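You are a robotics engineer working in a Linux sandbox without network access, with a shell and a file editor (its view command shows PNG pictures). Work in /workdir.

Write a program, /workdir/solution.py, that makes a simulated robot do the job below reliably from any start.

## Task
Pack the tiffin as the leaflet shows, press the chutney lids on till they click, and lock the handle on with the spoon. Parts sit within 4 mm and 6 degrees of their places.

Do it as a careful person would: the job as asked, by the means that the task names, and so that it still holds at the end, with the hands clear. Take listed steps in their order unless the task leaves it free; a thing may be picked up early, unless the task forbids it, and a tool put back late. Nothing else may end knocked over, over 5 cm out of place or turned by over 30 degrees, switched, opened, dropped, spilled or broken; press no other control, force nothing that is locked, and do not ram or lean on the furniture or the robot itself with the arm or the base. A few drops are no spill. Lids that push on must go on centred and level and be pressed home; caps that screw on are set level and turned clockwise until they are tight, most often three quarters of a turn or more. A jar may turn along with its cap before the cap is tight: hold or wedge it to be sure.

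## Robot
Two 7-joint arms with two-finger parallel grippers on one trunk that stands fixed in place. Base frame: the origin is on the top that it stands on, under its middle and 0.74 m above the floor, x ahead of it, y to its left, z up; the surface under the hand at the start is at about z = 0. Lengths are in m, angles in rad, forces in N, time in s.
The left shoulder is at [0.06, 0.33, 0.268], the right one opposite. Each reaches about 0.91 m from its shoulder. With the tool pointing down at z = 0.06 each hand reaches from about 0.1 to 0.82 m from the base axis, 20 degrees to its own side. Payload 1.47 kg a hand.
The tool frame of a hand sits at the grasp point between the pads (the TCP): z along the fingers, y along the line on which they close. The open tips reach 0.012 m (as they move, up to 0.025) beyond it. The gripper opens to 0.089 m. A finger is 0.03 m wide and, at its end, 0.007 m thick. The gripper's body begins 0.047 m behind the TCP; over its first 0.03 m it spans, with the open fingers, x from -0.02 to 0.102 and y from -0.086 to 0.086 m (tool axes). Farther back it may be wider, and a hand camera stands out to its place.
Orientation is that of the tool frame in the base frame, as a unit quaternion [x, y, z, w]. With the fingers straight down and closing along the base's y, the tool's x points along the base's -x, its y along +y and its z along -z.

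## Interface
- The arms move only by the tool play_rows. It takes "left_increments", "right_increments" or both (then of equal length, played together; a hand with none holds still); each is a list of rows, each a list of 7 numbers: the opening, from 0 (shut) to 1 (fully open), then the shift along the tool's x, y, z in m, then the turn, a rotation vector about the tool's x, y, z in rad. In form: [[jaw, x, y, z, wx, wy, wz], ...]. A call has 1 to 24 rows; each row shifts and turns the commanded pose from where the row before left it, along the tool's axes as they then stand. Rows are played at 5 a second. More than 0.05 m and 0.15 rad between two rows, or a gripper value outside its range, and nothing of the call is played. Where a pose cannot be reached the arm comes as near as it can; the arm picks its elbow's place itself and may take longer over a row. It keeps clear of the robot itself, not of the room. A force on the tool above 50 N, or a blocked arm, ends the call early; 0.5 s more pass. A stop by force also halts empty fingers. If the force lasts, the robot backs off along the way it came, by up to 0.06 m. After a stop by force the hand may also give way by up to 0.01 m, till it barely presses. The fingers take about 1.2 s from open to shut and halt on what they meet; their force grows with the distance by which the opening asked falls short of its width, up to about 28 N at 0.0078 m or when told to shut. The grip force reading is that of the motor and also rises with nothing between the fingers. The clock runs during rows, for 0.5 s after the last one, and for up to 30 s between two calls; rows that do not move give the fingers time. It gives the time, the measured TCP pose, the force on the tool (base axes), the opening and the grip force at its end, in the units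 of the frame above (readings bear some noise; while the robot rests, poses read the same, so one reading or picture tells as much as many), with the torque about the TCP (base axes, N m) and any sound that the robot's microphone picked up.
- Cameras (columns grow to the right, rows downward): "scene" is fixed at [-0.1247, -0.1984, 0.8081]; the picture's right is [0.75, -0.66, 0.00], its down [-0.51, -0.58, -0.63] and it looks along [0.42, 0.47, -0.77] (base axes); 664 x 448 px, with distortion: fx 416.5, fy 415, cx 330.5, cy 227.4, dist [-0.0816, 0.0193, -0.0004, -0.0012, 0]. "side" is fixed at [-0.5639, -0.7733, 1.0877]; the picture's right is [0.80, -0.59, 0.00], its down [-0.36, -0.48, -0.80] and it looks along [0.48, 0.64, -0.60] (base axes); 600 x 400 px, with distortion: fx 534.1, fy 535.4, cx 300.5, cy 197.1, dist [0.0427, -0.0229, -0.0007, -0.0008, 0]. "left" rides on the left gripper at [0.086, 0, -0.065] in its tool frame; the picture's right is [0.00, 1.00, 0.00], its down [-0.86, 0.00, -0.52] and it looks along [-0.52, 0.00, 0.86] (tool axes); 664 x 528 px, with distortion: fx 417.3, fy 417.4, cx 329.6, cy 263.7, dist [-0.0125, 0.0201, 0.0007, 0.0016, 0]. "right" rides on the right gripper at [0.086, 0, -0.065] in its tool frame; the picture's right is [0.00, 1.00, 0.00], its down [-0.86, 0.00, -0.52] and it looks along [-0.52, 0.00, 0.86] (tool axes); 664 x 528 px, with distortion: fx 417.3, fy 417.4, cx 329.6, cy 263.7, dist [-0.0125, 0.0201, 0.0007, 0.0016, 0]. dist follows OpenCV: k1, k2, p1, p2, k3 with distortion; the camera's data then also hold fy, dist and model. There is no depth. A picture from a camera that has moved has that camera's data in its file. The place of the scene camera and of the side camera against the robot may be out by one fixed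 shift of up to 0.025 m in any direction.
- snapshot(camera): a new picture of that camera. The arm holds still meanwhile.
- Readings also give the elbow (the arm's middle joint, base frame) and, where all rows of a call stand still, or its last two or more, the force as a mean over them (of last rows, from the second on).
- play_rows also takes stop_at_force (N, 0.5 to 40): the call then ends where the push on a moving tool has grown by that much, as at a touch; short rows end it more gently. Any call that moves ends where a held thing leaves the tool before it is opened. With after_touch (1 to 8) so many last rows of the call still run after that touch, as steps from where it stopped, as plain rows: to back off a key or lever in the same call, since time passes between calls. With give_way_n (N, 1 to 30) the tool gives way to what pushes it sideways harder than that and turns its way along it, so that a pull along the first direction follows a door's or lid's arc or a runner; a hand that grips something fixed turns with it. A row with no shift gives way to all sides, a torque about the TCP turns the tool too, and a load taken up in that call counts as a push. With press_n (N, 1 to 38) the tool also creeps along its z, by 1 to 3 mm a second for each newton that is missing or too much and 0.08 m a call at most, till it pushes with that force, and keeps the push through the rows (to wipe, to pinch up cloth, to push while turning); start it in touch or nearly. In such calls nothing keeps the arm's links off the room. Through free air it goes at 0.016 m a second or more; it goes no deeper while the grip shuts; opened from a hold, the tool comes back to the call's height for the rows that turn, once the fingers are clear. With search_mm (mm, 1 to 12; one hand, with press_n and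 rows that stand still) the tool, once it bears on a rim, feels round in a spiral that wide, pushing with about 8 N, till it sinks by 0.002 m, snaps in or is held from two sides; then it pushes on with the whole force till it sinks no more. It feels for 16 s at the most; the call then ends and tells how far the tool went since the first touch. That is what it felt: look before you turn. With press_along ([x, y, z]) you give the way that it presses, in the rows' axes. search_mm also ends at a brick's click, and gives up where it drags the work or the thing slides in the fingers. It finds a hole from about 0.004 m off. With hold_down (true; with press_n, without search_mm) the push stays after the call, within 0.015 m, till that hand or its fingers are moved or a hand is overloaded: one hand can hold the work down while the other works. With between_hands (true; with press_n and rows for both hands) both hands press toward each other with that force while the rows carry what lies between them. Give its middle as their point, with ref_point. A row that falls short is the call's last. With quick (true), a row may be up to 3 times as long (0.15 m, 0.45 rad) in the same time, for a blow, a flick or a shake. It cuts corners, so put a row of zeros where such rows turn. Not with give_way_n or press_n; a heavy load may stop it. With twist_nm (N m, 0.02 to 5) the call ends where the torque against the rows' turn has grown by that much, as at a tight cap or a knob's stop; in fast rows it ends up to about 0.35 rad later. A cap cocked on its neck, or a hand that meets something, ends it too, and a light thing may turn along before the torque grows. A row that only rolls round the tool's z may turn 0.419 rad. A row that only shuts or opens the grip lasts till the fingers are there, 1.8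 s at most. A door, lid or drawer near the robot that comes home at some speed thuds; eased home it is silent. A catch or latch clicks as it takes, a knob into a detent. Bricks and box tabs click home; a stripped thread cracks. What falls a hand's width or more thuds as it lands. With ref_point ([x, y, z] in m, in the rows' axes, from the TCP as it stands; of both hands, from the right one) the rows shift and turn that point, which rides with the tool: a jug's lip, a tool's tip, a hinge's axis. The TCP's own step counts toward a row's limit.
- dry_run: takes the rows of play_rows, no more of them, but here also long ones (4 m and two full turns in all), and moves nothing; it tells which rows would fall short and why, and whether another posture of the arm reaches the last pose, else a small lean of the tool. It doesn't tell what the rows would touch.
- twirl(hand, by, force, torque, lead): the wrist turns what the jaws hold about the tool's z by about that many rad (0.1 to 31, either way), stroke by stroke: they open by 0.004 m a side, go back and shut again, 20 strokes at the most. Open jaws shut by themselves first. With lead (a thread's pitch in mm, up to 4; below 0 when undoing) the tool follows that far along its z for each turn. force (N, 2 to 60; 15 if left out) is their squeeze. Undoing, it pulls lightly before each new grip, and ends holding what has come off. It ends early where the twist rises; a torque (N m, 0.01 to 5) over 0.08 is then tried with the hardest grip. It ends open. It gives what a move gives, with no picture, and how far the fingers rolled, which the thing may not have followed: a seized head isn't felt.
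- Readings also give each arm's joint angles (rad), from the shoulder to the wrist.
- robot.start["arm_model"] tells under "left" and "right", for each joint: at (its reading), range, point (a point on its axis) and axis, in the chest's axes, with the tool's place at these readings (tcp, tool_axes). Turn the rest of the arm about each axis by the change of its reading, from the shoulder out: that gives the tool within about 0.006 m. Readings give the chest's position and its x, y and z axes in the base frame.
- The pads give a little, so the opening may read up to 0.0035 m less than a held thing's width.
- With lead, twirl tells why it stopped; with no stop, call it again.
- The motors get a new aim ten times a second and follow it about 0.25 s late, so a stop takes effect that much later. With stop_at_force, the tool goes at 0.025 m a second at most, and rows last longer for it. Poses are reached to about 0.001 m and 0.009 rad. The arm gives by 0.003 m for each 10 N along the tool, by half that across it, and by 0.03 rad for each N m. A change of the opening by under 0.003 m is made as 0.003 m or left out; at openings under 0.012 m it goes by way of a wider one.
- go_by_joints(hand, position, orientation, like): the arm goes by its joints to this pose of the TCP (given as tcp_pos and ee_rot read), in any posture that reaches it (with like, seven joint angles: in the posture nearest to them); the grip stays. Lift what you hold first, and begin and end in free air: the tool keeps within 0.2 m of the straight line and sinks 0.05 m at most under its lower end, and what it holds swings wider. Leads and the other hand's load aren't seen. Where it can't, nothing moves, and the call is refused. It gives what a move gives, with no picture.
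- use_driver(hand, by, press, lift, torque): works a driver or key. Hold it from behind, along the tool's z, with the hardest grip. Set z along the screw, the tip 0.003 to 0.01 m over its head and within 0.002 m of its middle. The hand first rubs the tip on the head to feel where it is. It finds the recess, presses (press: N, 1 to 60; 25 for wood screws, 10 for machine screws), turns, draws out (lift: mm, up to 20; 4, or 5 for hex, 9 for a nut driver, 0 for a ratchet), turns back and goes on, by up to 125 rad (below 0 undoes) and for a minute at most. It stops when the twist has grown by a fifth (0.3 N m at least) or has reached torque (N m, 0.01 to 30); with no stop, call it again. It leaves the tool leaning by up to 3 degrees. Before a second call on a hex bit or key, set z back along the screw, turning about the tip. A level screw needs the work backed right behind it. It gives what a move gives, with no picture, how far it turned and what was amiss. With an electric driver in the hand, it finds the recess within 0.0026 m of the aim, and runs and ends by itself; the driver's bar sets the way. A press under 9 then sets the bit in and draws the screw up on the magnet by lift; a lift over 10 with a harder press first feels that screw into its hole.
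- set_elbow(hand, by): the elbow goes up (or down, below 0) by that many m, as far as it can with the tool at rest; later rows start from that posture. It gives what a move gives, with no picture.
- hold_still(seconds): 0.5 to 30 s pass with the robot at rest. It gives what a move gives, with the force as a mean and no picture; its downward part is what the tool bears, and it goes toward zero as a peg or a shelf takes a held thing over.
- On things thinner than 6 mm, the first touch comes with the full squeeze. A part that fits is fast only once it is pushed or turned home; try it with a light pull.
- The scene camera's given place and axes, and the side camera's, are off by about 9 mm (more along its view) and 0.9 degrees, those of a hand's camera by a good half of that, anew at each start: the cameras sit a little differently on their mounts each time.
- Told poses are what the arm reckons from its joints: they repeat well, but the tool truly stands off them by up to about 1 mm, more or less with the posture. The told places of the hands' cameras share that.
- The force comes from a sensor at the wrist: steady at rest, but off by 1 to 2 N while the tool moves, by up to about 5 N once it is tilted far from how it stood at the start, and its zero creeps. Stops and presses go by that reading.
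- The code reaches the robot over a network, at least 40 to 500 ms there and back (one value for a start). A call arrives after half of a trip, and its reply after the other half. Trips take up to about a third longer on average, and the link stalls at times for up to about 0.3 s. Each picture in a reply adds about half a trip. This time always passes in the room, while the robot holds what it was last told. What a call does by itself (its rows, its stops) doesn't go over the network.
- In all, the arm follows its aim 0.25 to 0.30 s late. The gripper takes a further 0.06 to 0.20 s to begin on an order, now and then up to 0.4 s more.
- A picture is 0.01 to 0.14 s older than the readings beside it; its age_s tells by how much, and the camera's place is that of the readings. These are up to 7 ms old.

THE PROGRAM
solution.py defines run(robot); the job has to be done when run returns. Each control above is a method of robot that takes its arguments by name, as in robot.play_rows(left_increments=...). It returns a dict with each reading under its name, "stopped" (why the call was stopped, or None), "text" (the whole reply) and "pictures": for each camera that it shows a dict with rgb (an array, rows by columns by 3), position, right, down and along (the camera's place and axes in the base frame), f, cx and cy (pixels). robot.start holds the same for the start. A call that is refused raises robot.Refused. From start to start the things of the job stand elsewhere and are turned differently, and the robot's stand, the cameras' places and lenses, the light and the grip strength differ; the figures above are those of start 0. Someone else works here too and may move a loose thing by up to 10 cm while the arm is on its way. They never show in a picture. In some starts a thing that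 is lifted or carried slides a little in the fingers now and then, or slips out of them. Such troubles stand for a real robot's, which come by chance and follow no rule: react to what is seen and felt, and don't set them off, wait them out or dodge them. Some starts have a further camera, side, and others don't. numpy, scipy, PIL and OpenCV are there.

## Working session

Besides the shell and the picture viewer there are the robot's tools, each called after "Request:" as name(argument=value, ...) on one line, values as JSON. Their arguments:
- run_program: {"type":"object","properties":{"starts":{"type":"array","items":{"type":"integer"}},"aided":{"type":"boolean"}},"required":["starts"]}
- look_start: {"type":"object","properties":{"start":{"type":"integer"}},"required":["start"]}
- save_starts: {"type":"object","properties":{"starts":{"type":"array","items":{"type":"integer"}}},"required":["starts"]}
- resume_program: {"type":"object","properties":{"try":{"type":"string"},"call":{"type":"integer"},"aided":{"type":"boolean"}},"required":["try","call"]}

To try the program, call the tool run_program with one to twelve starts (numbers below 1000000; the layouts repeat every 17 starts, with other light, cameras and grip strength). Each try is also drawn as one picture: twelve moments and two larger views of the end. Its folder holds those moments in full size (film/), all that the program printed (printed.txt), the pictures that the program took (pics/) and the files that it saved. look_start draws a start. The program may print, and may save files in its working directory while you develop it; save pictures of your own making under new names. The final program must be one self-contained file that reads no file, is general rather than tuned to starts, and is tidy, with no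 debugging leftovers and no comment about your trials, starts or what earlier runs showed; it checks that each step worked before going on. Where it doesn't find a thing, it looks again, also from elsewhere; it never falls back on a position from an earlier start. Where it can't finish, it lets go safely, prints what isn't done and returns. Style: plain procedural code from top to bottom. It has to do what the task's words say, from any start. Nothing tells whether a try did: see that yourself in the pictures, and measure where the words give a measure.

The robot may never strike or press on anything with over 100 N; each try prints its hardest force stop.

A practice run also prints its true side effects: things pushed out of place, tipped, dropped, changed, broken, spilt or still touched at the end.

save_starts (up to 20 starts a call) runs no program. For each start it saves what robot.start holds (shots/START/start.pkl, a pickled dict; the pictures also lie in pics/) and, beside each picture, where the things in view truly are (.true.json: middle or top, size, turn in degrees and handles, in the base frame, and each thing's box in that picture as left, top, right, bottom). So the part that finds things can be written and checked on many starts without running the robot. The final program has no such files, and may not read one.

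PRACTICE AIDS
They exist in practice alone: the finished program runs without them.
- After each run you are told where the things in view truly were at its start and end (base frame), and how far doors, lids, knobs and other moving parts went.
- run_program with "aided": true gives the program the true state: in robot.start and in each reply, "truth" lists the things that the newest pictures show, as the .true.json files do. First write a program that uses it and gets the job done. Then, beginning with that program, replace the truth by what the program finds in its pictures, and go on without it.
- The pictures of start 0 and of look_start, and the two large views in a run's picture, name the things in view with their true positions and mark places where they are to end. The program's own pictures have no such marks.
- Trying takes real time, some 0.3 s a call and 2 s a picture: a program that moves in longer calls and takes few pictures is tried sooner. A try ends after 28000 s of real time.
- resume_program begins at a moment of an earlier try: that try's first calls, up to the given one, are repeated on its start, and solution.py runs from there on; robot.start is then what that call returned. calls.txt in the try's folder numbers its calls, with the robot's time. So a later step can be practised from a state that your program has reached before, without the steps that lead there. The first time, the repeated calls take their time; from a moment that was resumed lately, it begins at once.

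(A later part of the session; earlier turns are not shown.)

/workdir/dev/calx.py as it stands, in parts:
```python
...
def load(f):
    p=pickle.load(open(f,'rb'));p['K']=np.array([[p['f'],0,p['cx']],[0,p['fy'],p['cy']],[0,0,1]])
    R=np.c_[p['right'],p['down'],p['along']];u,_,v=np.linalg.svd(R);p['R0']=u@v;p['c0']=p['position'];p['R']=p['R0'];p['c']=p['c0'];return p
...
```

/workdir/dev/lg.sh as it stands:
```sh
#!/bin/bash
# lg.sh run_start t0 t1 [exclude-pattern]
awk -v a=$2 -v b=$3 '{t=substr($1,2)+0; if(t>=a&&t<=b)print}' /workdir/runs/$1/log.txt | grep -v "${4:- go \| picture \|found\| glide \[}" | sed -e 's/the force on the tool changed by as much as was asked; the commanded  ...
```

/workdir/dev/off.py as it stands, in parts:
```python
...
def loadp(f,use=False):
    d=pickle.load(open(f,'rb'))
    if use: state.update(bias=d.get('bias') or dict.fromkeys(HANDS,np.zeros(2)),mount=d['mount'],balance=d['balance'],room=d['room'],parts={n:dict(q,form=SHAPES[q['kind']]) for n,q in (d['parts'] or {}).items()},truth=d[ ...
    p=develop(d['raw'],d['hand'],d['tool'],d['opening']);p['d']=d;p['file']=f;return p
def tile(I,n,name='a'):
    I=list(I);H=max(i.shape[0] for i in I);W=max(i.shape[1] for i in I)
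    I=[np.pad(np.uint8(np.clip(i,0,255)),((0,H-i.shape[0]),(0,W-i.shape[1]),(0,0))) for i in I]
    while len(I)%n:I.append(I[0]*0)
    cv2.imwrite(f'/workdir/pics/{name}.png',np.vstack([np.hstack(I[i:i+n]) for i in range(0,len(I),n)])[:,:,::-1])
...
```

```bash
cd /workdir; cat src/m5_fit.py
```

```text
# ---------------------------------------------------------------- finding parts in pictures

def likeness(rgb, tint):
    red, green, red_spread, green_spread = TINTS[tint]
    colour = shares(rgb)
    return np.exp(-0.5 * (((colour[..., 0] - red) / red_spread) ** 2 + ((colour[..., 1] - green) / green_spread) ** 2))


def edge_field(rgb, faint):
    """The way across the edge at each pixel as a doubled angle; its length nears 1 where the edge is plain."""
    across, down = (cv2.Scharr(rgb, cv2.CV_32F, *order, scale=1 / 32) for order in ((1, 0), (0, 1)))
    xx, yy, xy = (cv2.transform(a * b, np.ones((1, 3))) for a, b in ((across, across), (down, down), (across, down)))
    return np.dstack([xx - yy, 2 * xy]) / (xx + yy + faint ** 2)[..., None]


def by_colour(picture):
    """The picture with its changes of brightness played down, so that shade and bare steel show little edge."""
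    rgb = np.float32(400 * shares(picture["rgb"]) + 0.3 * picture["rgb"])
    return dict(picture, rgb=rgb, field=edge_field(rgb, 8))


def doubled(normals):
    return np.c_[normals[:, 0] ** 2 - normals[:, 1] ** 2, 2 * normals[:, 0] * normals[:, 1]]


def behind_wall(points, eye, pose, height):
    """Which points the round wall of a tin, or of the stack, hides from the eye."""
    start = moved(inverse(pose), points)
    way = moved(inverse(pose), eye) - start
    a, b = (way[:, :2] ** 2).sum(axis=1) + 1e-12, (way[:, :2] * start[:, :2]).sum(axis=1)
    root = b * b - a * ((start[:, :2] ** 2).sum(axis=1) - 0.0585 ** 2)
    crossings = (-b + np.sqrt(np.maximum(root, 0)) * np.array([[1], [-1]])) / a
    return (root > 0) & np.any((crossings > 0) & (start[:, 2] + crossings * way[:, 2] < height), axis=0)


def edges_in_view(form, pose, picture):
    """The edge points of a part that a picture shows, in the part's frame, and the way across each in the picture."""
    outlines = []
    for body in form["bodies"]:
        corners = cv2.convexHull(np.float32(project(picture, moved(pose, body))), returnPoints=False).ravel()
        outlines.append(body[np.r_[corners, corners[0]]])
    edges = np.vstack([form["edges"], form["details"], dotted(outlines, 2 * MM if len(outlines) == 1 else 10 * MM)])
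    points, eye = moved(pose, edges[:, :3]), picture["pose"][:3, 3]
    pixels = project(picture, points)
    along = project(picture, moved(pose, edges[:, :3] + 0.2 * MM * edges[:, 3:])) - pixels
    shown = sample(picture["seen"], pixels) > 0
    for wall in picture.get("walls", []) + ([(pose, form["top"] - MM)] if form["plan"][0, 2] == 60 * MM else []):
        shown &= ~behind_wall(points, eye, *wall)
    normals = along[:, ::-1] * (1, -1) / (np.linalg.norm(along, axis=1, keepdims=True) + 1e-9)
    return edges[shown], normals[shown]


def views_of(form, pose, pictures):
    views = [(picture, *edges_in_view(form, pose, picture)) for picture in pictures]
    return [(picture, edges[:, :3], normals) for picture, edges, normals in views if len(edges) >= 8]


def edge_scores(views, poses):
    """How well the edges agree with the pictures, from 0 to 1, for each of several nearby poses."""
    total = np.zeros(len(poses))
    for picture, points, normals in views:
        pixels = project(picture, points @ poses[:, :3, :3].transpose(0, 2, 1) + poses[:, None, :3, 3])
        total += (sample(picture["field"], pixels) * doubled(normals)).sum(axis=(1, 2))
    return total / max(16, sum(len(points) for _, points, _ in views))


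def edge_score(form, pose, pictures):
    return edge_scores(views_of(form, pose, pictures), pose[None])[0]


def tint_score(form, tint, pose, pictures):
    values = [np.zeros(1)]
    for picture in pictures:
        pixels = project(picture, moved(pose, form["patch"]))
        values.append(likeness(sample(picture["rgb"], pixels), tint)[sample(picture["seen"], pixels) > 0])
    return np.concatenate(values).mean()


def nearest_edges(picture, pixels, normals, reach):
    """How far along each normal the picture's edge lies, in pixels, and how plain it is."""
    steps = np.arange(-2 * reach - 1, 2 * reach + 1.1, 0.25)
    profile = sample(picture["rgb"], pixels[:, None] + steps[:, None] * normals[:, None])
    slope = np.linalg.norm(ndimage.gaussian_filter1d(profile, 2, axis=1, order=1, mode="nearest"), axis=2) * 4
    before, here, after = slope[:, :-2], slope[:, 1:-1], slope[:, 2:]
    merit = ((here >= before) & (here > after)) * here / (here + 12) * np.exp(-0.5 * (steps[1:-1] / reach) ** 2)
    best = (np.arange(len(pixels)), merit.argmax(axis=1))
    between = (after[best] - before[best]) / (2 * (2 * here[best] - before[best] - after[best]) + 1e-6)
    return steps[1:-1][best[1]] + 0.25 * np.clip(between, -1, 1), (merit[best] > 0) * here[best] ** 2 / (here[best] ** 2 + 40)


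def as_seen(form, pose, picture):
    """A part's shape made of the very edges that a picture shows along its own; a later picture then tells how it moved."""
    edges, normals = edges_in_view(form, pose, picture)
    pixels, lens, found = project(picture, moved(pose, edges[:, :3])), inverse(picture["pose"]) @ pose, []
    across = normals @ lens[:2, :3] * moved(lens, edges[:, :3])[:, 2:] / picture["lens"][0, 0]
    for start in range(-12, 13, 4):
        steps, plain = nearest_edges(picture, pixels + start * normals, normals, 1.5)
        found.append(np.c_[edges[:, :3] + (start + steps)[:, None] * across, edges[:, 3:]][(plain > 0.5) & (abs(steps) < 2)])
    return dict(form, edges=np.vstack(found), details=edges[:0], bodies=[])


def fit(form, pose, pictures, spread, pivot=None):
    """Moves a part's pose until its edges lie on those of the pictures.

    spread is how far it may be off: three shifts and three turns in the axes of pivot.
    """
    pivot, spread = pose if pivot is None else pivot, np.array(spread) + 1e-7
    rest = inverse(pivot) @ pose
    views, chance, six = views_of(form, pose, pictures), np.random.default_rng(0), np.zeros(6)
    scatters = [chance.normal(size=(300, 6)) * width for width in (1, 0.7, 0.4, 0.25, 0.15, 0.08)]
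    for steps in scatters + [np.outer(np.linspace(-2.5, 2.5, 100), np.eye(6)[5])]:
        tries = six + np.vstack([np.zeros(6), steps]) * spread
        poses = np.tile(np.eye(4), (len(tries), 1, 1))
        poses[:, :3, 3], poses[:, :3, :3] = tries[:, :3], Rotation.from_rotvec(tries[:, 3:]).as_matrix()
        six = tries[(edge_scores(views, pivot @ poses @ rest) - 0.003 * ((tries / spread) ** 2).sum(axis=1)).argmax()]
    for reach in (2.5, 2, 1.5, 1.5):
        poses = [pivot @ twist(six + change) @ rest for change in np.vstack([np.zeros(6), np.diag(spread) * 0.01])]
        rows = [np.zeros((0, 8))]
        for picture, points, normals in views_of(form, poses[0], pictures):
            pixels = np.array([project(picture, moved(nearby, points)) for nearby in poses])
            slopes = ((pixels[1:] - pixels[0]) * normals).sum(axis=2).T * 100
            rows.append(np.column_stack([slopes, *nearest_edges(picture, pixels[0], normals, reach)]))
        rows, step = np.vstack(rows), np.zeros(6)
        for _ in range(5):
            weight = rows[:, 7] / (1 + ((rows[:, 6] - rows[:, :6] @ step) / (0.5 * reach)) ** 2)
            weighted = rows[:, :6].T * weight
            step = np.linalg.solve(weighted @ rows[:, :6] + np.eye(6), weighted @ rows[:, 6] - six / spread)
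        six = six + step * spread
    return pivot @ twist(six) @ rest


def level_spread(form, shift, rise=0.0):
    return shift, shift, rise, 0, 0, shift / 0.06 if form["period"] else 0


def best_views(pictures, pose, count=5):
    """The pictures that see a place from nearest and steepest."""
    def cost(picture):
        way = picture["pose"][:3, 3] - pose[:3, 3]
        return way @ way / way[2]
    near = moved(pose, ring(0.03, 0.02)[::9])
    return sorted((picture for picture in pictures if sample(picture["seen"], project(picture, near)).mean() > 0.6),
                  key=cost)[:count]


def likely_places(form, tint, pictures, box, floor, count):
    """Rough poses at which the pictures, laid flat at the part's height, show its outline and its colour."""
    step = 1.5 * MM
    size = int((np.hypot(*form["plan"][:, :2].T) + form["plan"][:, 2]).max() / step) + 3
    grid = level_grid(np.add(box, np.array([-1, 1, -1, 1]) * size * step), floor + form["level"], step).astype(np.float32)
    layers, weights = np.zeros(grid.shape, np.float32), np.full(grid.shape[:2], 0.05, np.float32)
    for picture in pictures:
        eye = picture["pose"][:3, 3]
        near = np.ix_(abs(grid[:, 0, 1] - eye[1]) < 0.4, abs(grid[0, :, 0] - eye[0]) < 0.4)
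        if min(grid[near].shape) < 3:
            continue
        pixels = project(picture, grid[near])
        flat = cv2.GaussianBlur(sample(picture["rgb"], pixels), (0, 0), 0.6)
        weight = sample(picture["seen"], pixels) * ((eye[2] - grid[0, 0, 2]) / np.linalg.norm(grid[near] - eye, axis=2)) ** 4
        layers[near] += np.dstack([edge_field(flat, 8), likeness(flat, tint)]) * weight[..., None]
        weights[near] += weight
    layers = cv2.split(layers / weights[..., None])
    outlines = [body[np.r_[corners, corners[0]]] for body in form["bodies"]
                for corners in [cv2.convexHull(np.float32(body[:, :2]), returnPoints=False).ravel()]]
    edges = form["edges"][abs(form["edges"][:, 2] - form["level"]) < 2 * MM]
    edges = dotted(outlines, 2 * MM) if len(outlines) == 1 else np.vstack(
        [edges, form["details"][(abs(form["details"][:, 2] - form["level"]) < 5 * MM) & (len(form["plan"]) > 3)][::2]])
    best, best_yaw = np.zeros(weights.shape), np.zeros(weights.shape)
    for yaw in np.arange(0, form["period"], 2 / size) if len(form["plan"]) > 3 else [0.0]:
        stencil = np.zeros((2 * size + 1, 2 * size + 1, 3), np.float32)
        cells = np.int32(np.round(moved(at(yaw=yaw), edges[:, :3]) / step)) + size
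        np.add.at(stencil[..., :2], (cells[:, 1], cells[:, 0]), -doubled(moved(at(yaw=yaw), edges[:, 3:])) / len(cells))
        cells = np.int32(np.round(moved(at(yaw=yaw), form["patch"]) / step)) + size
        np.add.at(stencil[..., 2], (cells[:, 1], cells[:, 0]), 1 / len(cells))
        first, second, colour = (cv2.filter2D(layer, -1, mask, borderType=cv2.BORDER_CONSTANT)
                                 for layer, mask in zip(layers, cv2.split(stencil)))
        score = (first + second) * (colour + 0.1)
        best_yaw[score > best] = yaw
        best = np.maximum(best, score)
    peaks = np.argwhere((best == ndimage.maximum_filter(best, 15)) & (best > 0.04))
    peaks = sorted(map(tuple, peaks), key=lambda peak: -best[peak])[:count]
    return [at(*grid[peak][:2], floor, best_yaw[peak]) for peak in peaks]


def detect(kind, tint, pictures, box, floor, count):
    """Sightings (score, pose) of a kind of part that stands on a level at height floor within a box, best first."""
    form, found = SHAPES[kind], []
    for pose in likely_places(form, tint, pictures, box, floor, count):
        if gap_between(np.array([(*pose[:3, 3], 0)]), TRUNK_BALLS) < 0:
            continue
        near = best_views(pictures, pose)
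        if form["period"] and len(form["plan"]) <= 3:
            pose = fit(form, pose, near, (2 * MM, 2 * MM, 0, 0, 0, 0))
            pose = max((pose @ at(yaw=yaw) for yaw in np.arange(0, np.pi, 1.5 * DEG)),
                       key=lambda turned: edge_score(form, turned, near[:3]))
        pose = fit(form, pose, near, level_spread(form, 1.5 * MM, 0.3 * MM))
        score = edge_score(form, pose, near) * min(1, 1.6 * tint_score(form, tint, pose, near))
        if kind.endswith("tin"):
            crossed = edge_score(dict(form, edges=CROSS_EDGES, details=CROSS_EDGES[:0]), pose, near) > 0.3
            score *= crossed == (kind == "four-part tin")
        found.append((score, pose))
    return sorted(found, key=lambda sighting: -sighting[0])
```

```bash
cd /workdir; cat dev/off.py | head -60; awk '{t=substr($1,2)+0; if(t>=570&&t<=640)print}' runs/057_start60/log.txt | grep picture; awk '{t=substr($1,2)+0; if(t>=2740&&t<=2800)print}' runs/057_start60/log.txt | grep "picture\|hold\|lowered\|track" | cut -c1-200
```

```text
import sys,glob,pickle,os
for m in sorted(glob.glob('/workdir/src/m*.py'))+['/workdir/src/dbg.py']: exec(compile(open(m).read(),m,'exec'))
state.update(tag="",bias=dict.fromkeys(HANDS,np.zeros(2)),offline=True,mount={h:np.zeros(6) for h in HANDS},balance={h:np.ones(3) for h in HANDS})
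def reset(): state.update(mount={h:np.zeros(6) for h in HANDS},balance={h:np.ones(3) for h in HANDS})
def loadp(f,use=False):
    d=pickle.load(open(f,'rb'))
    if use: state.update(bias=d.get('bias') or dict.fromkeys(HANDS,np.zeros(2)),mount=d['mount'],balance=d['balance'],room=d['room'],parts={n:dict(q,form=SHAPES[q['kind']]) for n,q in (d['parts'] or {}).items()},truth=d['truth'],now={h+'_joint angles':d['joints'][h] for h in HANDS})
    p=develop(d['raw'],d['hand'],d['tool'],d['opening']);p['d']=d;p['file']=f;return p
def tile(I,n,name='a'):
    I=list(I);H=max(i.shape[0] for i in I);W=max(i.shape[1] for i in I)
    I=[np.pad(np.uint8(np.clip(i,0,255)),((0,H-i.shape[0]),(0,W-i.shape[1]),(0,0))) for i in I]
    while len(I)%n:I.append(I[0]*0)
    cv2.imwrite(f'/workdir/pics/{name}.png',np.vstack([np.hstack(I[i:i+n]) for i in range(0,len(I),n)])[:,:,::-1])
def loadrun(d,cal=True):
    reset();F=sorted(glob.glob(d+'/p*.pkl'));P=[loadp(f) for f in F[:30]]
    for h in HANDS: state['balance'][h]=balance_colours([p for p in P[:12] if p['hand']==h])
    for l in open(d+'/log.txt'):
        if 'mount' in l:
            w=l.split('mount')[1];state['mount'][w.split()[0]]=np.array(w.split('[')[1].split(']')[0].split(),float)/1000
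    for p in P:correct(p)
    T={}
    for p in P:
        for o in p['d']['truth'] or []:T[o['name'],round(o['centre'][0],2),round(o['centre'][1],2)]=o
    return P,list(T.values())
def draw(p,items,zoom=3,pad=15,size=None):
    px=[project(p,moved(pose,edges_in_view(SHAPES[k],pose,p)[0])) for k,pose in items];A=np.vstack(px)
    lo=np.maximum(A.min(0)-pad,0).astype(int);hi=np.minimum(A.max(0)+pad,[664,528]).astype(int)
    if size:zoom=size/max(hi-lo)
    im=cv2.resize(p['raw'][lo[1]:hi[1],lo[0]:hi[0]],None,fx=zoom,fy=zoom,interpolation=cv2.INTER_CUBIC)
    for a,c in zip(px,itertools.cycle([(255,0,255),(0,80,255),(0,255,255)])):
        for u in a: cv2.circle(im,tuple(np.int32(((u-lo+0.5)*zoom-0.5)*16).tolist()),18,c,-1,cv2.LINE_AA,4)
    return im[::-1,::-1]
[580.1]   picture 57 left pick middle tin
[590.9]   picture 58 left hold middle tin
[638.9]   picture 59 left hold middle tin
[2745.7]   picture 204 right pick cover
[2758.8]   picture 205 right hold cover
[2758.8]  hold cover 0.69 0.69 off grip [ 0.8 -0.1 -0.5  6.5 -2.6  5.3] slid [  0.2  -0.1   0.1 -10.2  -1.1   0.4] true [ 0.7 -1.2 -1.4] y1.0 t1/0 0.0044
[2758.8]  track carrier 0.59 moved [-0.4 -0.2  0.  -0.   0.  -8.6] true [0.6 0.5 0.2] y0.4 t0/0 hold cover
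[2778.8]  lowered cover [0. 0.] 0.4 at [-0.2 -0.3] lead [1.3 0.5 0.2] [-0.4 -0.5  2. ] [0.1, -0.08, -0.07]
[2779.9]   picture 206 right hold cover
[2779.9]  hold cover 0.42 0.51 off grip [ 0.8 -0.1 -0.5  6.5 -2.6  5.3] slid [ 0.7  0.4 -1.6 13.7 -4.3 -4.5] true [ 0.6 -1.6  2.2] y1.0 t2/0 0.0048
[2789.1]   picture 207 right inspect
[2794.7]   picture 208 right inspect
[2794.7]  track carrier 0.74 moved [-0.1  0.1 -0.1 -0.   0.   0.4] true [0.4 0.2 0.3] y-0.1 t0/0 inspect
[2794.7]  track cover 0.87 moved [-0.1 -0.1  0.3  0.   0.  -3.4] true [-0.5  0.4 -0.4] y0.1 t0/0 inspect
```

```bash
cd /workdir; cat > /tmp/v.py <<'E'
exec(open('dev/off.py').read())
I=[]
for n in (57,58,59):
    p=loadp(f'runs/057_start60/p{n:03d}.pkl',True)
    I.append(cv2.resize(p['raw'][::-1,::-1],None,fx=0.75,fy=0.75,interpolation=cv2.INTER_AREA))
tile(I,3)
E
python3 /tmp/v.py
```

```text
(no output)
```

View /workdir/pics/a.png

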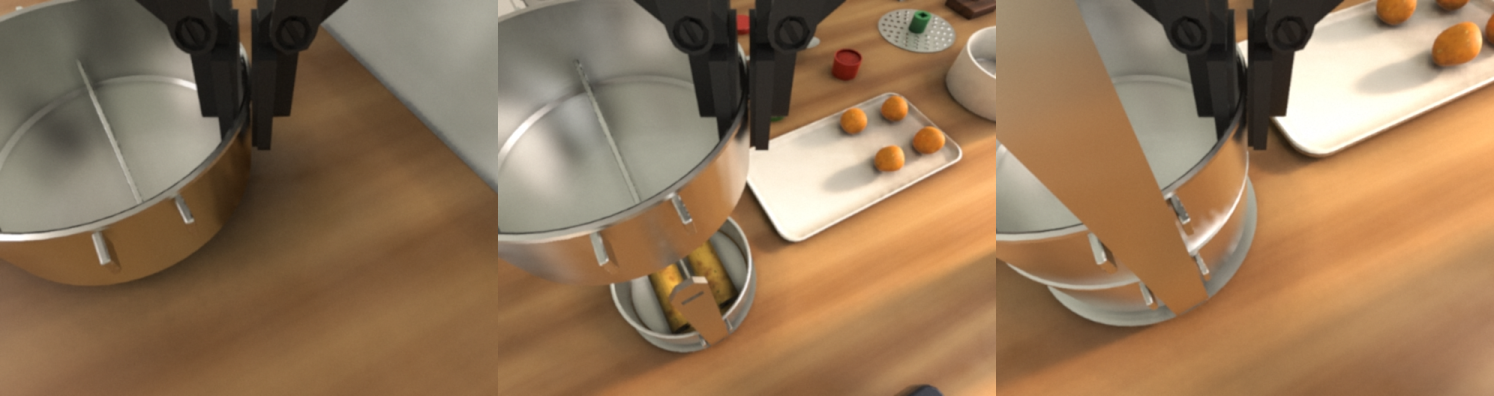

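```bash
cd /workdir; cat src/m3_pics.py src/m4_shapes.py
```

```text
# ---------------------------------------------------------------- pictures

WOOD = np.array([0.45, 0.33, 0.22])
ROOM_BOX = (0, 1.0, -0.9, 1.2)
ROOM_STEP = 0.004


def finger_hulls(opening):
    """Convex pieces of the two fingers, as corner points in the tool frame."""
    half, tip = opening / 2, tip_reach(opening)
    boxes = [((-0.0155, 0.0155), (half - 0.0005, half + 0.0075), (tip - 0.045, tip + 0.0005)),
             ((-0.01, 0.01), (half, half + 0.014), (tip - 0.045, tip - 0.008)),
             ((-0.01, 0.01), (half, half + 0.021), (tip - 0.08, tip - 0.033)),
             ((-0.008, 0.008), (half, half + 0.05), (tip - 0.08, tip - 0.05))]
    return [np.array(list(itertools.product(*box))) * (1, side, 1) for box in boxes for side in (1, -1)]


def develop(raw, hand, tool, opening):
    """Turns a camera's reply into a picture that knows where it was taken from."""
    turn = Rotation.from_matrix(np.c_[raw["right"], raw["down"], raw["along"]])
    picture = {"hand": hand, "tool": tool, "opening": opening, "raw": np.asarray(raw["rgb"], np.uint8),
               "told": frame(raw["position"], turn.as_matrix()), "dist": np.array(raw.get("dist", np.zeros(5)), float),
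               "lens": np.array([[raw["f"], 0, raw["cx"]], [0, raw.get("fy", raw["f"]), raw["cy"]], [0, 0, 1]])}
    correct(picture)
    return picture


def correct(picture):
    """Applies what is known of the camera's mount and colour cast, and masks the fingers."""
    hand = picture["hand"]
    picture["pose"] = at(*-state["bias"][hand]) @ picture["told"] @ twist(state["mount"][hand])
    picture["rgb"] = cv2.GaussianBlur(picture["raw"] * np.float32(state["balance"][hand]), (0, 0), 0.7)
    picture["field"] = edge_field(picture["rgb"], 6)
    picture["seen"] = np.zeros(picture["raw"].shape[:2], np.uint8)
    picture["seen"][3:-3, 3:-3] = 1
    picture["seen"] = masked(picture, [moved(picture["tool"], hull) for hull in finger_hulls(picture["opening"])])["seen"]


def take_picture(hand):
    call("hold_still", seconds=0.5)
    reply = call("snapshot", camera=hand)
    keep(reply["pictures"][hand], reply, hand, state.get("tag", ""))  #DBG
    return develop(reply["pictures"][hand], hand, tool_now(hand), opening_now(hand))


def project(picture, points):
    """Pixel coordinates of points in the base frame."""
    local = (points - picture["pose"][:3, 3]) @ picture["pose"][:3, :3]
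    depth = np.maximum(local[..., 2], 0.004)
    x, y = local[..., 0] / depth, local[..., 1] / depth
    k1, k2, p1, p2, k3 = picture["dist"]
    a, b = np.clip(x, -1.1, 1.1), np.clip(y, -1.1, 1.1)
    r2 = a * a + b * b
    gain = 1 + r2 * (k1 + r2 * (k2 + r2 * k3))
    lens = picture["lens"]
    return np.stack([lens[0, 0] * (x * gain + 2 * p1 * a * b + p2 * (r2 + 2 * a * a)) + lens[0, 2],
                     lens[1, 1] * (y * gain + p1 * (r2 + 2 * b * b) + 2 * p2 * a * b) + lens[1, 2]], axis=-1)


def rays(picture, pixels):
    """Directions through pixels, in the camera's own axes."""
    flat = cv2.undistortPoints(np.array(pixels, float).reshape(-1, 1, 2), picture["lens"], picture["dist"])
    return np.c_[flat.reshape(-1, 2), np.ones(len(flat))]


def sample(image, pixels):
    """Image values at a list or a table of pixel positions; zero outside the image."""
    table = np.float32(pixels).reshape(-1, pixels.shape[-2], 2)
    return cv2.remap(image, table, None, cv2.INTER_LINEAR).reshape(pixels.shape[:-1] + image.shape[2:])


def outline(picture, points):
    return cv2.convexHull(np.int32(np.round(np.clip(project(picture, points), -20000, 20000))))


def masked(picture, hulls, window=None):
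    """The picture without what lies behind some convex bodies, or outside a convex window."""
    seen = picture["seen"].copy()
    if window is not None:
        seen &= cv2.erode(cv2.fillConvexPoly(np.zeros_like(seen), outline(picture, window), 1), np.ones((5, 5)))
    for hull in hulls:
        cv2.fillConvexPoly(seen, outline(picture, hull), 0)
        cv2.polylines(seen, [outline(picture, hull)], True, 0, 6)
    return dict(picture, seen=seen)


def shares(rgb):
    return rgb / (rgb.sum(axis=-1, keepdims=True) + 1e-3)


def level_grid(box, height, step):
    """Points of a level rectangle (x from, x to, y from, y to); rows run along y and columns along x."""
    x, y = np.meshgrid(np.arange(box[0], box[1], step), np.arange(box[2], box[3], step))
    return np.dstack([x, y, np.full_like(x, height)])


def box_round(pose, reach):
    return np.repeat(pose[:2, 3], 2) + (-reach, reach, -reach, reach)


def balance_colours(pictures):
    """Channel gains that take a camera's colour cast out of the table top."""
    grid = level_grid((0.1, 0.5, -0.4, 0.45), 0, 0.005)
    seen = np.vstack([sample(picture["raw"], project(picture, grid))[sample(picture["seen"], project(picture, grid)) > 0]
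                      for picture in pictures])
    tints = shares(np.float32(seen[(seen.max(axis=1) < 250) & (seen.max(axis=1) > 50)]))
    warmth = tints[:, 0] - tints[:, 2]
    return WOOD / np.median(tints[warmth > 0.6 * np.percentile(warmth, 85)], axis=0)


def bare_table(pictures, grid):
    """For each point of a grid on the table: in how many pictures it is in view, and in how many it is bare wood."""
    views, bare = np.zeros(grid.shape[:2]), np.zeros(grid.shape[:2])
    for picture in pictures:
        pixels, eye = project(picture, grid), picture["pose"][:3, 3]
        seen = (sample(picture["seen"], pixels) > 0) & (np.linalg.norm(grid - eye, axis=2) < 2.2 * eye[2])
        red, green, blue = np.moveaxis(shares(sample(picture["rgb"], pixels)), 2, 0)
        views += seen
        bare += seen & (red - blue > 0.115) & (abs(green - WOOD[1]) < 0.035)
    return views, bare


def measure_room(pictures):
    """Finds the two walls and the leaflets' stands from where the bare table ends."""
    grid = level_grid(ROOM_BOX, 0, ROOM_STEP)
    views, bare = bare_table(pictures, grid)
    labels, _ = ndimage.label(ndimage.binary_opening(bare > 0.3 * views, iterations=2))
    table = labels == np.bincount(labels[labels > 0]).argmax()
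    x, y = grid[0, :, 0], grid[:, 0, 1]
    left = np.percentile(np.where(table, y[:, None], -1).max(axis=0)[(x > 0.1) & (x < 0.62)], 80)
    depth = np.where(table, x, 0).max(axis=1)
    near = depth[(y < left) & (y > left - 1.05)]
    front = np.percentile(near, 88)
    leaflets = []
    if np.any(near < front - 0.1):
        foot = np.median(near[near < front - 0.1])
        covered = ndimage.binary_opening((depth < foot + 0.018) & (y < left - 0.15), iterations=4)
        for rows, in ndimage.find_objects(ndimage.label(covered | ndimage.binary_closing(covered, iterations=8))[0]):
            if len(y[rows]) * ROOM_STEP > 0.15:
                leaflets.append((foot, y[rows][0] - ROOM_STEP, y[rows][-1] + ROOM_STEP))
    return {"front": front, "left": left, "leaflets": leaflets, "clutter": left, "bare": bare > 0.6 * views}


def matched_rays(pictures):
    """Pairs of rays (picture, picture, ray, ray, weight) that meet the same mark in two pictures."""
    finder, marks, found = cv2.SIFT_create(1200, contrastThreshold=0.015, enable_precise_upscale=True), [], []
    for picture in pictures:
        grey = cv2.cvtColor(picture["raw"], cv2.COLOR_RGB2GRAY)
        spots, looks = finder.detectAndCompute(grey, cv2.erode(picture["seen"], np.ones((15, 15))))
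        if len(spots) > 10:
            marks.append((picture, rays(picture, [spot.pt for spot in spots]), np.array([spot.size for spot in spots]),
                          np.sqrt(looks / (looks.sum(axis=1, keepdims=True) + 1e-6))))
    for first, second in itertools.combinations(marks, 2):
        pairs = np.array([(best.queryIdx, best.trainIdx) for best, next_best in
                          cv2.BFMatcher().knnMatch(first[3], second[3], k=2) if best.distance < 0.75 * next_best.distance])
        if len(pairs) >= 12:
            found.append((first[0], second[0], first[1][pairs[:, 0]], second[1][pairs[:, 1]],
                          np.minimum(1, 4 / first[2][pairs[:, 0]])))
    return found


def ray_misses(matches, mount):
    """By how many pixels matched rays miss each other if the camera sits off its told place by mount."""
    offset, misses = twist(mount), []
    for first, second, first_rays, second_rays, weight in matches:
        step = inverse(first["told"] @ offset) @ second["told"] @ offset
        essential = np.cross(step[:3, 3], step[:3, :3], axis=0)
        a, b = second_rays @ essential.T, first_rays @ essential
        spread = np.sqrt((a[:, :2] ** 2 + b[:, :2] ** 2).sum(axis=1) + 1e-12)
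        misses.append(weight * first["lens"][0, 0] * (first_rays * a).sum(axis=1) / spread)
    return np.concatenate(misses)


def calibrate(hand, pictures):
    """Works out how a hand's camera really sits on its mount, and the level shift between its told place and the tool's."""
    own = [picture for picture in pictures if picture["hand"] == hand]
    matches, mount = matched_rays(own), state["mount"][hand]
    for scale in (5, 1.5, 0.4) if matches else ():
        mount = least_squares(lambda six: np.r_[ray_misses(matches, six), six * 30], mount, loss="cauchy",
                              f_scale=scale, x_scale=MM, max_nfev=25).x
    note("mount", hand, (mount * 1000).round(2), len(own), len(matches), (abs(ray_misses(matches, mount)) < 0.5).sum(), np.median(abs(ray_misses(matches, mount))))  #DBG
    terms = np.vstack([np.c_[np.eye(3, 2), picture["tool"][:3, :3]] for picture in own])
    spans = np.concatenate([picture["told"][:3, 3] - moved(picture["tool"], LENS) for picture in own])
    state["mount"][hand], state["bias"][hand] = mount, np.linalg.lstsq(terms, spans, rcond=0.05)[0][:2]
    for picture in own:
        correct(picture)


# ---------------------------------------------------------------- the shapes of the parts (drawn in mm)

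def ring(radius, z, other_radius=None, x=0.0):
    angles = np.linspace(0, 2 * np.pi, 73)
    return np.c_[x + radius * np.cos(angles), (other_radius or radius) * np.sin(angles), np.full(73, float(z))]


def oblong(x_from, x_to, y_from, y_to, z):
    return np.array([(x_from, y_from, z), (x_to, y_from, z), (x_to, y_to, z), (x_from, y_to, z), (x_from, y_from, z)])


def mirrored(line, signs=((1, 1), (-1, 1), (1, -1), (-1, -1))):
    return [np.array(line, float) * (x, y, 1) for x, y in signs]


def dotted(lines, gap):
    """Points along some lines, each with its line's direction: rows of x, y, z, dx, dy, dz."""
    rows = [np.zeros((0, 6))]
    for line in lines:
        line = np.array(line, float)
        steps = np.diff(line, axis=0)
        lengths = np.linalg.norm(steps, axis=1) + 1e-9
        ends = np.cumsum(lengths)
        count = max(1, round(ends[-1] / gap))
        along = (np.arange(count) + 0.5) * ends[-1] / count
        index = np.searchsorted(ends, along)
        ways = steps[index] / lengths[index, None]
        rows.append(np.c_[line[index + 1] - ways * (ends[index] - along)[:, None], ways])
    return np.vstack(rows)


def shape(level, plan, patch, edges=(), details=(), bodies=(), period=0.0):
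    """A kind of part.

    level: the height of its plainest outline; plan: upright cylinders (x, y, radius, top) that cover it;
    patch: lines along which it shows its colour; edges and details: its sharp upper edges;
    bodies: convex pieces that show as outlines; period: the turn after which it looks the same.
    """
    return {"level": level * MM, "top": plan[0][3] * MM, "plan": np.array(plan) * MM, "period": period,
            "patch": dotted([np.array(line) * MM for line in patch], 4 * MM)[:, :3],
            "edges": dotted([np.array(line) * MM for line in edges], 4 * MM),
            "details": dotted([np.array(line) * MM for line in details], 1.5 * MM),
            "bodies": [np.array(body) * MM for body in bodies]}


def tin_shape(height, dividers):
    ears = [line for y in (10.2, 12.2) for line in mirrored([(61, y, height - 3), (67.5, y, height - 3)])]
    return shape(height - 1, [(0, 0, 60, height), (57, 0, 15, height), (-57, 0, 15, height)], [ring(35, height)],
                 edges=[ring(57.4, height - 1), ring(60.2, height - 1)] + dividers, details=ears, period=np.pi)


DIVIDER = mirrored([(-52, 1, 24.5), (52, 1, 24.5)], ((1, 1), (1, -1)))
CROSS_DIVIDER = mirrored([(1, 4, 24.5), (1, 52, 24.5)])
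CROSS_EDGES = dotted([line * MM for line in CROSS_DIVIDER], 3 * MM)
UPRIGHTS = mirrored([(x, y, z) for x in (61.5, 64.5)
                     for y, z in ((-9, 3), (-9, 170), (-4, 179), (4, 179), (9, 170), (9, 3))], ((1, 1), (-1, 1)))
SHAPES = {
    "carrier": shape(4, [(0, 0, 66, 4)], [ring(40, 4)], edges=[ring(65, 3.5)[3:34], ring(65, 3.5)[39:70]],
                     details=mirrored(oblong(61.5, 64.5, -4, 4, 179), ((1, 1), (-1, 1))), bodies=UPRIGHTS, period=np.pi),
    "two-part tin": tin_shape(50, DIVIDER),
    "four-part tin": tin_shape(50, DIVIDER + CROSS_DIVIDER),
    "cover": tin_shape(18, []),
    "handle": shape(2.5, [(0, y, 16, 50) for y in (-28, -9, 9, 28)] + [(x, 0, 20, 3) for x in (-60, -30, 30, 60)],
                    mirrored([(35, 8, 2.5), (55, 8, 2.5)]),
                    edges=mirrored([(14, 16, 2.5), (71, 16, 2.5)]) + mirrored([(76, 0, 2.5), (76, 12, 2.5)])
                    + mirrored([(11, 19, 2.5), (11, 37, 2.5)]),
                    details=mirrored(oblong(60, 66, -10.3, 10.3, 2.5), ((1, 1), (-1, 1))), period=np.pi),
    "spoon": shape(2.5, [(x, 0, 8, 7) for x in range(-88, 50, 16)] + [(64, 0, 15, 7), (80, 0, 15, 7)],
                   [[(-80, 0, 2.5), (85, 0, 2.5)]],
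                   edges=mirrored([(-88, 4.5, 2.5), (48, 4.5, 2.5)], ((1, 1), (1, -1))),
                   details=[ring(22, 6.5, 14, 72), [(-88.5, 4.5, 2.5), (-94, 2, 2.5), (-94, -2, 2.5), (-88.5, -4.5, 2.5)]],
                   period=2 * np.pi),
    "roll": shape(11, [(x, 0, 14, 22) for x in range(-30, 31, 10)], [oblong(-32, 32, -6, 6, 15)],
                  bodies=[np.vstack([ring(11, x, 14, 11)[:, ::-1] for x in (-42, 42)])], period=np.pi),
    "laddu": shape(14.5, [(0, 0, 17, 30)], [ring(9, 14.5)],
                   bodies=[np.vstack([ring(16.1 * np.cos(angle), 14.5 + 15 * np.sin(angle))[::2]
                                      for angle in np.linspace(-1.45, 1.45, 17)])]),
    "pot": shape(28, [(0, 0, 20, 28)], [ring(13, 28)], edges=[ring(20, 28)], details=[ring(18.4, 28)],
                 bodies=[np.vstack([ring(18.8, 0), ring(20, 28)])]),
    "lid": shape(9, [(0, 0, 23, 10)], [ring(15, 10)], edges=[ring(21.7, 10)],
                 bodies=[np.vstack([ring(22.7, 0), ring(22.8, 9), ring(21.7, 10)])]),
}
TINTS = {"steel": (0.345, 0.335, 0.045, 0.03), "yellow": (0.47, 0.363, 0.04, 0.022), "orange": (0.55, 0.33, 0.045, 0.03),
         "red": (0.62, 0.21, 0.09, 0.05), "green": (0.29, 0.47, 0.07, 0.07)}
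```

```bash
cd /workdir; python3 - <<'E'
import json,glob
for s in (0,1,2,3,4,5):
    f=sorted(glob.glob(f'shots/{s}/pics/*scene*.true.json'))
    T=json.load(open(f[0]))
    T=T if isinstance(T,list) else T.get('things',T)
    print(s,[(o['centre'][2],o['size'],o.get('tilt'),o['yaw']) for o in T if 'laddu' in o['name']])
print([o for o in T if 'laddu' in o['name']][0])
E
dev/lg.sh 057_start64 1805 2320 | grep -v route | grep "laddu\|upper tin\|grip\|plan\|glide stop" | cut -c1-170 | head -90
```

```text
0 [(0.019, [0.033, 0.033, 0.031], 0, 88.0), (0.019, [0.033, 0.033, 0.031], 0, 158.0), (0.019, [0.033, 0.033, 0.031], 0, -132.0), (0.019, [0.033, 0.033, 0.031], 0, -62.0)]
1 [(0.019, [0.033, 0.033, 0.031], 0, 69.0), (0.019, [0.033, 0.033, 0.031], 0, 139.0), (0.019, [0.033, 0.033, 0.031], 0, -151.0), (0.019, [0.033, 0.033, 0.031], 0, -81.0)]
2 [(0.019, [0.033, 0.033, 0.031], 0, 90.0), (0.019, [0.033, 0.033, 0.031], 0, 160.0), (0.019, [0.033, 0.033, 0.031], 0, -130.0), (0.019, [0.033, 0.033, 0.031], 0, -60.0)]
3 [(0.019, [0.033, 0.033, 0.031], 0, 91.0), (0.019, [0.033, 0.033, 0.031], 0, 161.0), (0.019, [0.033, 0.033, 0.031], 0, -129.0), (0.019, [0.033, 0.033, 0.031], 0, -59.0)]
4 [(0.019, [0.033, 0.033, 0.031], 0, 104.0), (0.019, [0.033, 0.033, 0.031], 0, 174.0), (0.019, [0.033, 0.033, 0.031], 0, -116.0), (0.019, [0.033, 0.033, 0.031], 0, -46.0)]
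5 [(0.019, [0.033, 0.033, 0.031], 0, 88.0), (0.019, [0.033, 0.033, 0.031], 0, 158.0), (0.019, [0.033, 0.033, 0.031], 0, -132.0), (0.019, [0.033, 0.033, 0.031], 0, -62.0)]
{'name': 'laddu', 'centre': [0.163, -0.166, 0.019], 'size': [0.033, 0.033, 0.031], 'yaw': 88.0, 'tilt': 0, 'foot_top_z': [0.004, 0.035], 'box': [443, 310, 460, 325]}
[1813.5] track upper tin 0.92 moved [ 0.4 -0.2 0.1 -0. -0. 1.2] true [-0.8 0.3 -0.7] y-0.1 t0/0 inspect
[1813.5] track first laddu 0.79 moved [-0.1 0. 0. -0. 0. 0. ] true [-0.4 0. -2.2] y0.0 t35/0 inspect
[1813.5] track second laddu 0.83 moved [ 0. -0.1 0. 0. 0. -0. ] true [-0.7 0.2 -2.2] y0.0 t35/0 inspect
[1813.5] track third laddu 0.8 moved [ 0.1 0. 0. -0. 0. -0. ] true [-0.4 -0. -2.2] y0.0 t35/0 inspect
[1813.5] track fourth laddu 0.84 moved [-1.9 1.9 0. 0. -0. 0. ] true [-0.5 0.2 -2.2] y0.0 t35/0 inspect
[1813.5] ! fourth laddu l seen [-1.6 1.8] true [-1.6 2. -1.5] y0.0 t35/0
[1813.5] plan fourth laddu 4.3 left [ 0.6756 -0.9549 -0. 2.7429 -0. 1.3536 0.8166] [ 0.6788 -0.9629 -0. 2.7461 -0. 1.3584 0.7152] False
[1823.5] track fourth laddu 0.81 moved [ 0.7 -0.5 0. 0. 0. 0. ] true [-1.3 0.6 -2.2] y0.0 t35/0 pick fourth laddu
[1830.3] grip 0.027 0.0268 1.3 [ 0. -0.4 1. ]
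[1833.6] grip 0.0262 0.0256 1.7 [ 0.2 -0.6 1.8]
[1836.7] grip 0.0254 0.0256 2.6 [ 0.2 -0.6 2. ]
[1840.0] grip 0.0246 0.0248 2.6 [ 0.4 -0.4 2.1]
[1843.2] grip 0.023799999999999998 0.0244 4.3 [-0.2 -0.3 2.3]
[1863.0] track upper tin 0.93 moved [-0.1 -0.1 -0.4 -0. -0. 5.3] true [-0.8 0.6 -0.4] y-0.0 t0/0 inspect
[1863.0] track first laddu 0.79 moved [ 0.5 0.1 -0. -0. 0. 0. ] true [-1. 0.3 -1.9] y0.0 t35/0 inspect
[1863.0] track second laddu 0.81 moved [ 0.1 -0.2 0. 0. 0. -0. ] true [-1. -0.3 -1.9] y0.0 t35/0 inspect
[1863.0] track third laddu 0.8 moved [ 0.4 0.1 0. 0. 0. -0. ] true [-1. 0.2 -1.9] y0.0 t35/0 inspect
[1863.0] track fourth laddu 0.83 moved [-3.7 1.7 0. 0. -0. 0. ] true [-0.7 -0.2 -1.9] y0.0 t35/0 inspect
[1863.0] ! fourth laddu l seen [-3.7 1.7] true [-3.7 1.3 -1.5] y0.0 t35/0
[1863.0] plan fourth laddu 4.8 left [ 0.6678 -0.9499 -0. 2.7408 0. 1.3506 0.8082] [ 0.6785 -0.9641 -0. 2.7466 0. 1.3591 0.7141] False
[1872.0] track fourth laddu 0.8 moved [ 0.7 -0.3 0. 0. 0. 0. ] true [-1.3 0.1 -1.9] y0.0 t35/0 pick fourth laddu
[1879.1] grip 0.027 0.0264 1.0 [0.3 0. 0.7]
[1882.4] grip 0.0262 0.0256 0.8 [ 0.3 -0.1 1. ]
[1885.9] grip 0.0254 0.0256 2.1 [ 0.2 -0.4 2. ]
[1889.1] grip 0.0246 0.0248 2.7 [ 0. -0.5 1.7]
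[1892.4] grip 0.023799999999999998 0.024 3.1 [ 0. -0.2 2.2]
[1908.7] track upper tin 0.94 moved [-0.1 -0.2 0.2 -0. -0. 1.1] true [-0.9 -0.3 -0.6] y-0.0 t0/0 inspect
[1908.7] track first laddu 0.8 moved [ 0.4 -0.1 -0. -0. 0. 0. ] true [-0.3 0.2 -2.1] y0.0 t35/0 inspect
[1908.7] track second laddu 0.83 moved [-0.2 -0.4 0. 0. 0. -0. ] true [-0.8 0.2 -2.1] y0.0 t35/0 inspect
[1908.7] track third laddu 0.81 moved [ 0.1 -0.3 0. -0. 0. 0. ] true [-1.2 -0.5 -2.1] y0.0 t35/0 inspect
[1908.7] track fourth laddu 0.81 moved [ 0.7 2.2 0. -0. -0. 0. ] true [-1.1 -0.4 -2.1] y0.0 t39/0 inspect
[1908.7] ! fourth laddu l seen [-3. 3.8] true [-3.4 3.2 -1.5] y0.0 t39/0
[1908.7] plan fourth laddu 5.5 right [ 1.2553 0.2699 0. 1.679 -0. 1.1927 0.853 ] [ 1.2599 0.2662 0. 1.684 -0. 1.1914 1.2241] False
[1927.5] track upper tin 0.93 moved [ 0. 0. -0.2 -0. -0. 0.7] true [-0.8 -0.4 0.6] y-0.2 t0/0 inspect
[1927.5] track first laddu 0.78 moved [ 0. -0. 0. -0. 0. 0.] true [-0.2 0.2 -0.9] y0.0 t35/0 inspect
[1927.5] track second laddu 0.81 moved [0.2 0.1 0. 0. 0. 0. ] true [-0.9 0.1 -0.9] y0.0 t35/0 inspect
[1927.5] track third laddu 0.8 moved [-0. -0.1 0. -0. 0. -0. ] true [-1. -0.3 -0.9] y0.0 t35/0 inspect
[1927.5] track fourth laddu 0.79 moved [-0. -0. 0. -0. -0. -0.] true [-1. -0.4 -0.9] y0.0 t39/0 inspect
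[1927.5] plan fourth laddu 5.2 right [ 1.2551 0.2699 0. 1.6789 -0. 1.1928 0.8504] [ 1.2596 0.2662 0. 1.684 -0. 1.1914 1.2216] False
[1939.9] track fourth laddu 0.73 moved [ 0.5 -0.5 0. 0. 0. -0. ] true [-1.5 0.4 -0.9] y0.0 t39/0 pick fourth laddu
[1947.4] grip 0.027 0.0364 0.5 [ 1.6 -0.3 0.6]
[1951.4] grip 0.0262 0.0272 2.7 [ 1.1 -0.8 1.9]
[1955.2] grip 0.0254 0.0268 3.2 [ 1.2 -0.9 2.2]
[1956.9] glide stop [ 0.6 -0.1 -0.9] [ 0.6 -0.5 -0.2]
[1960.5] glide stop [-0. -0.1 1. ] [ 1.1 -0.6 -0.3]
[1977.2] track upper tin 0.93 moved [ 0.4 -0.3 0.2 -0. -0. 2.4] true [-0.8 -0.1 0.2] y-0.1 t0/0 inspect
[1977.2] track first laddu 0.77 moved [ 0.5 0. 0. -0. 0. 0. ] true [-0.7 0.4 -1.3] y0.0 t35/0 inspect
[1977.2] track second laddu 0.79 moved [ 0. -0.8 0. 0. 0. 0. ] true [-1.1 0.2 -1.3] y0.0 t35/0 inspect
[1977.2] track third laddu 0.8 moved [ 0.3 -0.6 0. 0. 0. -0. ] true [-0.4 0.4 -1.3] y0.0 t35/0 inspect
[1977.2] track fourth laddu 0.79 moved [-2.8 -3. 0. 0. 0. 0. ] true [-1. 0.5 -1.3] y0.0 t35/0 inspect
[1977.2] ! fourth laddu r seen [-2.6 -3.2] true [-2.4 -4. -1.5] y0.0 t35/0
[1977.2] plan fourth laddu 5.2 right [ 1.2662 0.275 0. 1.672 -0. 1.1946 1.3858] [ 1.2682 0.2622 0. 1.6895 -0. 1.1899 1.3354] False
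[1986.8] track fourth laddu 0.71 moved [ 0.4 0.6 0. -0. 0. 0. ] true [-1.6 -0.4 -1.3] y0.0 t35/0 pick fourth laddu
[1993.9] grip 0.027 0.0272 2.0 [ 1.1 -0.5 -0.3]
[1997.1] grip 0.0262 0.0272 4.1 [ 1.1 -0.4 -0.2]
[1998.9] glide stop [1.3 2.3 0.9] [ 0.8 -1.5 2.2]
[2016.3] track upper tin 0.94 moved [-0.1 0. -0.2 -0. -0. 1.2] true [-0.7 -0.2 0.4] y-0.1 t0/0 inspect
[2016.3] track first laddu 0.79 moved [ 0.2 -0. 0. -0. 0. 0. ] true [-0.9 0.4 -1.1] y0.0 t35/0 inspect
[2016.3] track second laddu 0.81 moved [-0.1 -0.1 0. 0. 0. 0. ] true [-0.8 0.2 -1.1] y0.0 t35/0 inspect
[2016.3] track third laddu 0.8 moved [ 0.2 0.1 0. -0. 0. -0. ] true [-0.5 0.2 -1.1] y0.0 t35/0 inspect
[2016.3] track fourth laddu 0.81 moved [-1.4 -1.8 0. 0. 0. 0. ] true [-1. 0. -1.1] y0.0 t35/0 inspect
[2016.3] ! fourth laddu r seen [-1.5 -1.8] true [-1.3 -3.1 -1.5] y0.0 t35/0
[2016.3] plan third laddu 4.0 right [ 1.1904 0.1765 0. 1.8036 -0. 1.1614 1.0493] [ 1.1861 0.1848 0. 1.7929 -0. 1.1639 1.2544] False
[2026.5] track third laddu 0.68 moved [-0.3 -0.1 0. 0. -0. 0. ] true [-0.2 0.3 -1.1] y0.0 t35/0 pick third laddu
[2033.6] grip 0.027 0.0264 0.1 [ 1.3 -0.5 -0.3]
[2036.7] grip 0.0262 0.0264 2.3 [ 1.4 -0.8 -0.4]
[2039.8] grip 0.0254 0.0264 4.0 [ 1.3 -0.7 -0.3]
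[2061.0] track upper tin 0.94 moved [ 0. 0. -0.1 -0. -0. -2. ] true [-0.6 -0.4 0.7] y-0.0 t0/0 inspect
[2061.0] track first laddu 0.79 moved [ 0.2 0. 0. -0. 0. -0. ] true [ 0. -0. -0.8] y0.0 t35/0 inspect
[2061.0] track second laddu 0.81 moved [ 0. -0.2 0. 0. 0. -0. ] true [-0.7 0.1 -0.8] y0.0 t35/0 inspect
[2061.0] track third laddu 0.8 moved [ 3. -0. 0. -0. 0. -0.] true [-1.2 -0. -0.8] y0.0 t35/0 inspect
[2061.0] track fourth laddu 0.8 moved [-0.3 0.1 0. 0. 0. 0. ] true [-0.5 -0.3 -0.8] y0.0 t35/0 inspect
[2061.0] ! third laddu r seen [ 3. -0.] true [ 2.7 -1.1 -1.5] y0.0 t35/0
[2061.0] plan third laddu 3.8 right [ 1.1836 0.1844 0. 1.7934 -0. 1.1638 1.305 ] [ 1.1788 0.1905 0. 1.7854 -0. 1.1657 1.3526] False
[2071.2] track third laddu 0.67 moved [-0. -0.6 0. 0. -0. 0. ] true [-1.2 0.2 -0.8] y0.0 t35/0 pick third laddu
[2079.0] grip 0.027 0.0276 2.1 [ 0.9 -1. 2. ]
[2082.6] grip 0.0262 0.0272 3.7 [ 1.3 -0.7 2.2]
[2085.3] glide stop [-0.5 0.4 0.2] [ 0.6 -1.5 2.2]
[2102.2] track upper tin 0.93 moved [-0.2 -0. 0. -0. -0. 1.8] true [-0.4 -0.2 0.6] y-0.2 t0/0 inspect
[2102.2] track first laddu 0.78 moved [ 0.3 -0.1 0. -0. 0. 0. ] true [-0.1 0.3 -0.9] y0.0 t35/0 inspect
[2102.2] track second laddu 0.79 moved [ 0. -0.2 0. 0. 0. -0. ] true [-0.8 -0.4 -0.9] y0.0 t35/0 inspect
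[2102.2] track third laddu 0.81 moved [-1. -0.9 0. 0. 0. 0. ] true [-0.2 -0.4 -0.9] y0.0 t39/0 inspect
[2102.2] track fourth laddu 0.8 moved [-0.2 -0.1 0. 0. -0. -0. ] true [-0.2 -0. -0.9] y0.0 t35/0 inspect
[2102.2] ! third laddu r seen [-1.1 -0.9] true [-0.5 -2.7 -1.5] y0.0 t39/0
[2204.0] track upper tin 0.94 moved [ 0. 0. 0.1 -0. -0. -1.1] true [-0.5 -0.2 0.5] y-0.1 t0/0 inspect
[2204.0] track first laddu 0.77 moved [-0.1 0.1 0. -0. 0. 0. ] true [-0.1 0.3 -1. ] y0.0 t35/0 inspect
[2204.0] track second laddu 0.79 moved [ 0. 0. 0. 0. 0. -0.] true [-0.9 -0.4 -1. ] y0.0 t35/0 inspect
[2204.0] track third laddu 0.82 moved [-0. -0.1 0. 0. 0. 0. ] true [-0.3 -0.2 -1. ] y0.0 t39/0 inspect
[2204.0] track fourth laddu 0.8 moved [-0. -0. 0. 0. 0. -0.] true [-0.2 0.1 -1. ] y0.0 t35/0 inspect
[2204.0] plan cover 1.8 left [ 0.1044 -0.6351 0. 2.6051 0. 1.1716 1.5366] [ 0.8344 -0.6567 -0. 2.6183 -0. 1.18 -2.1653] False
```

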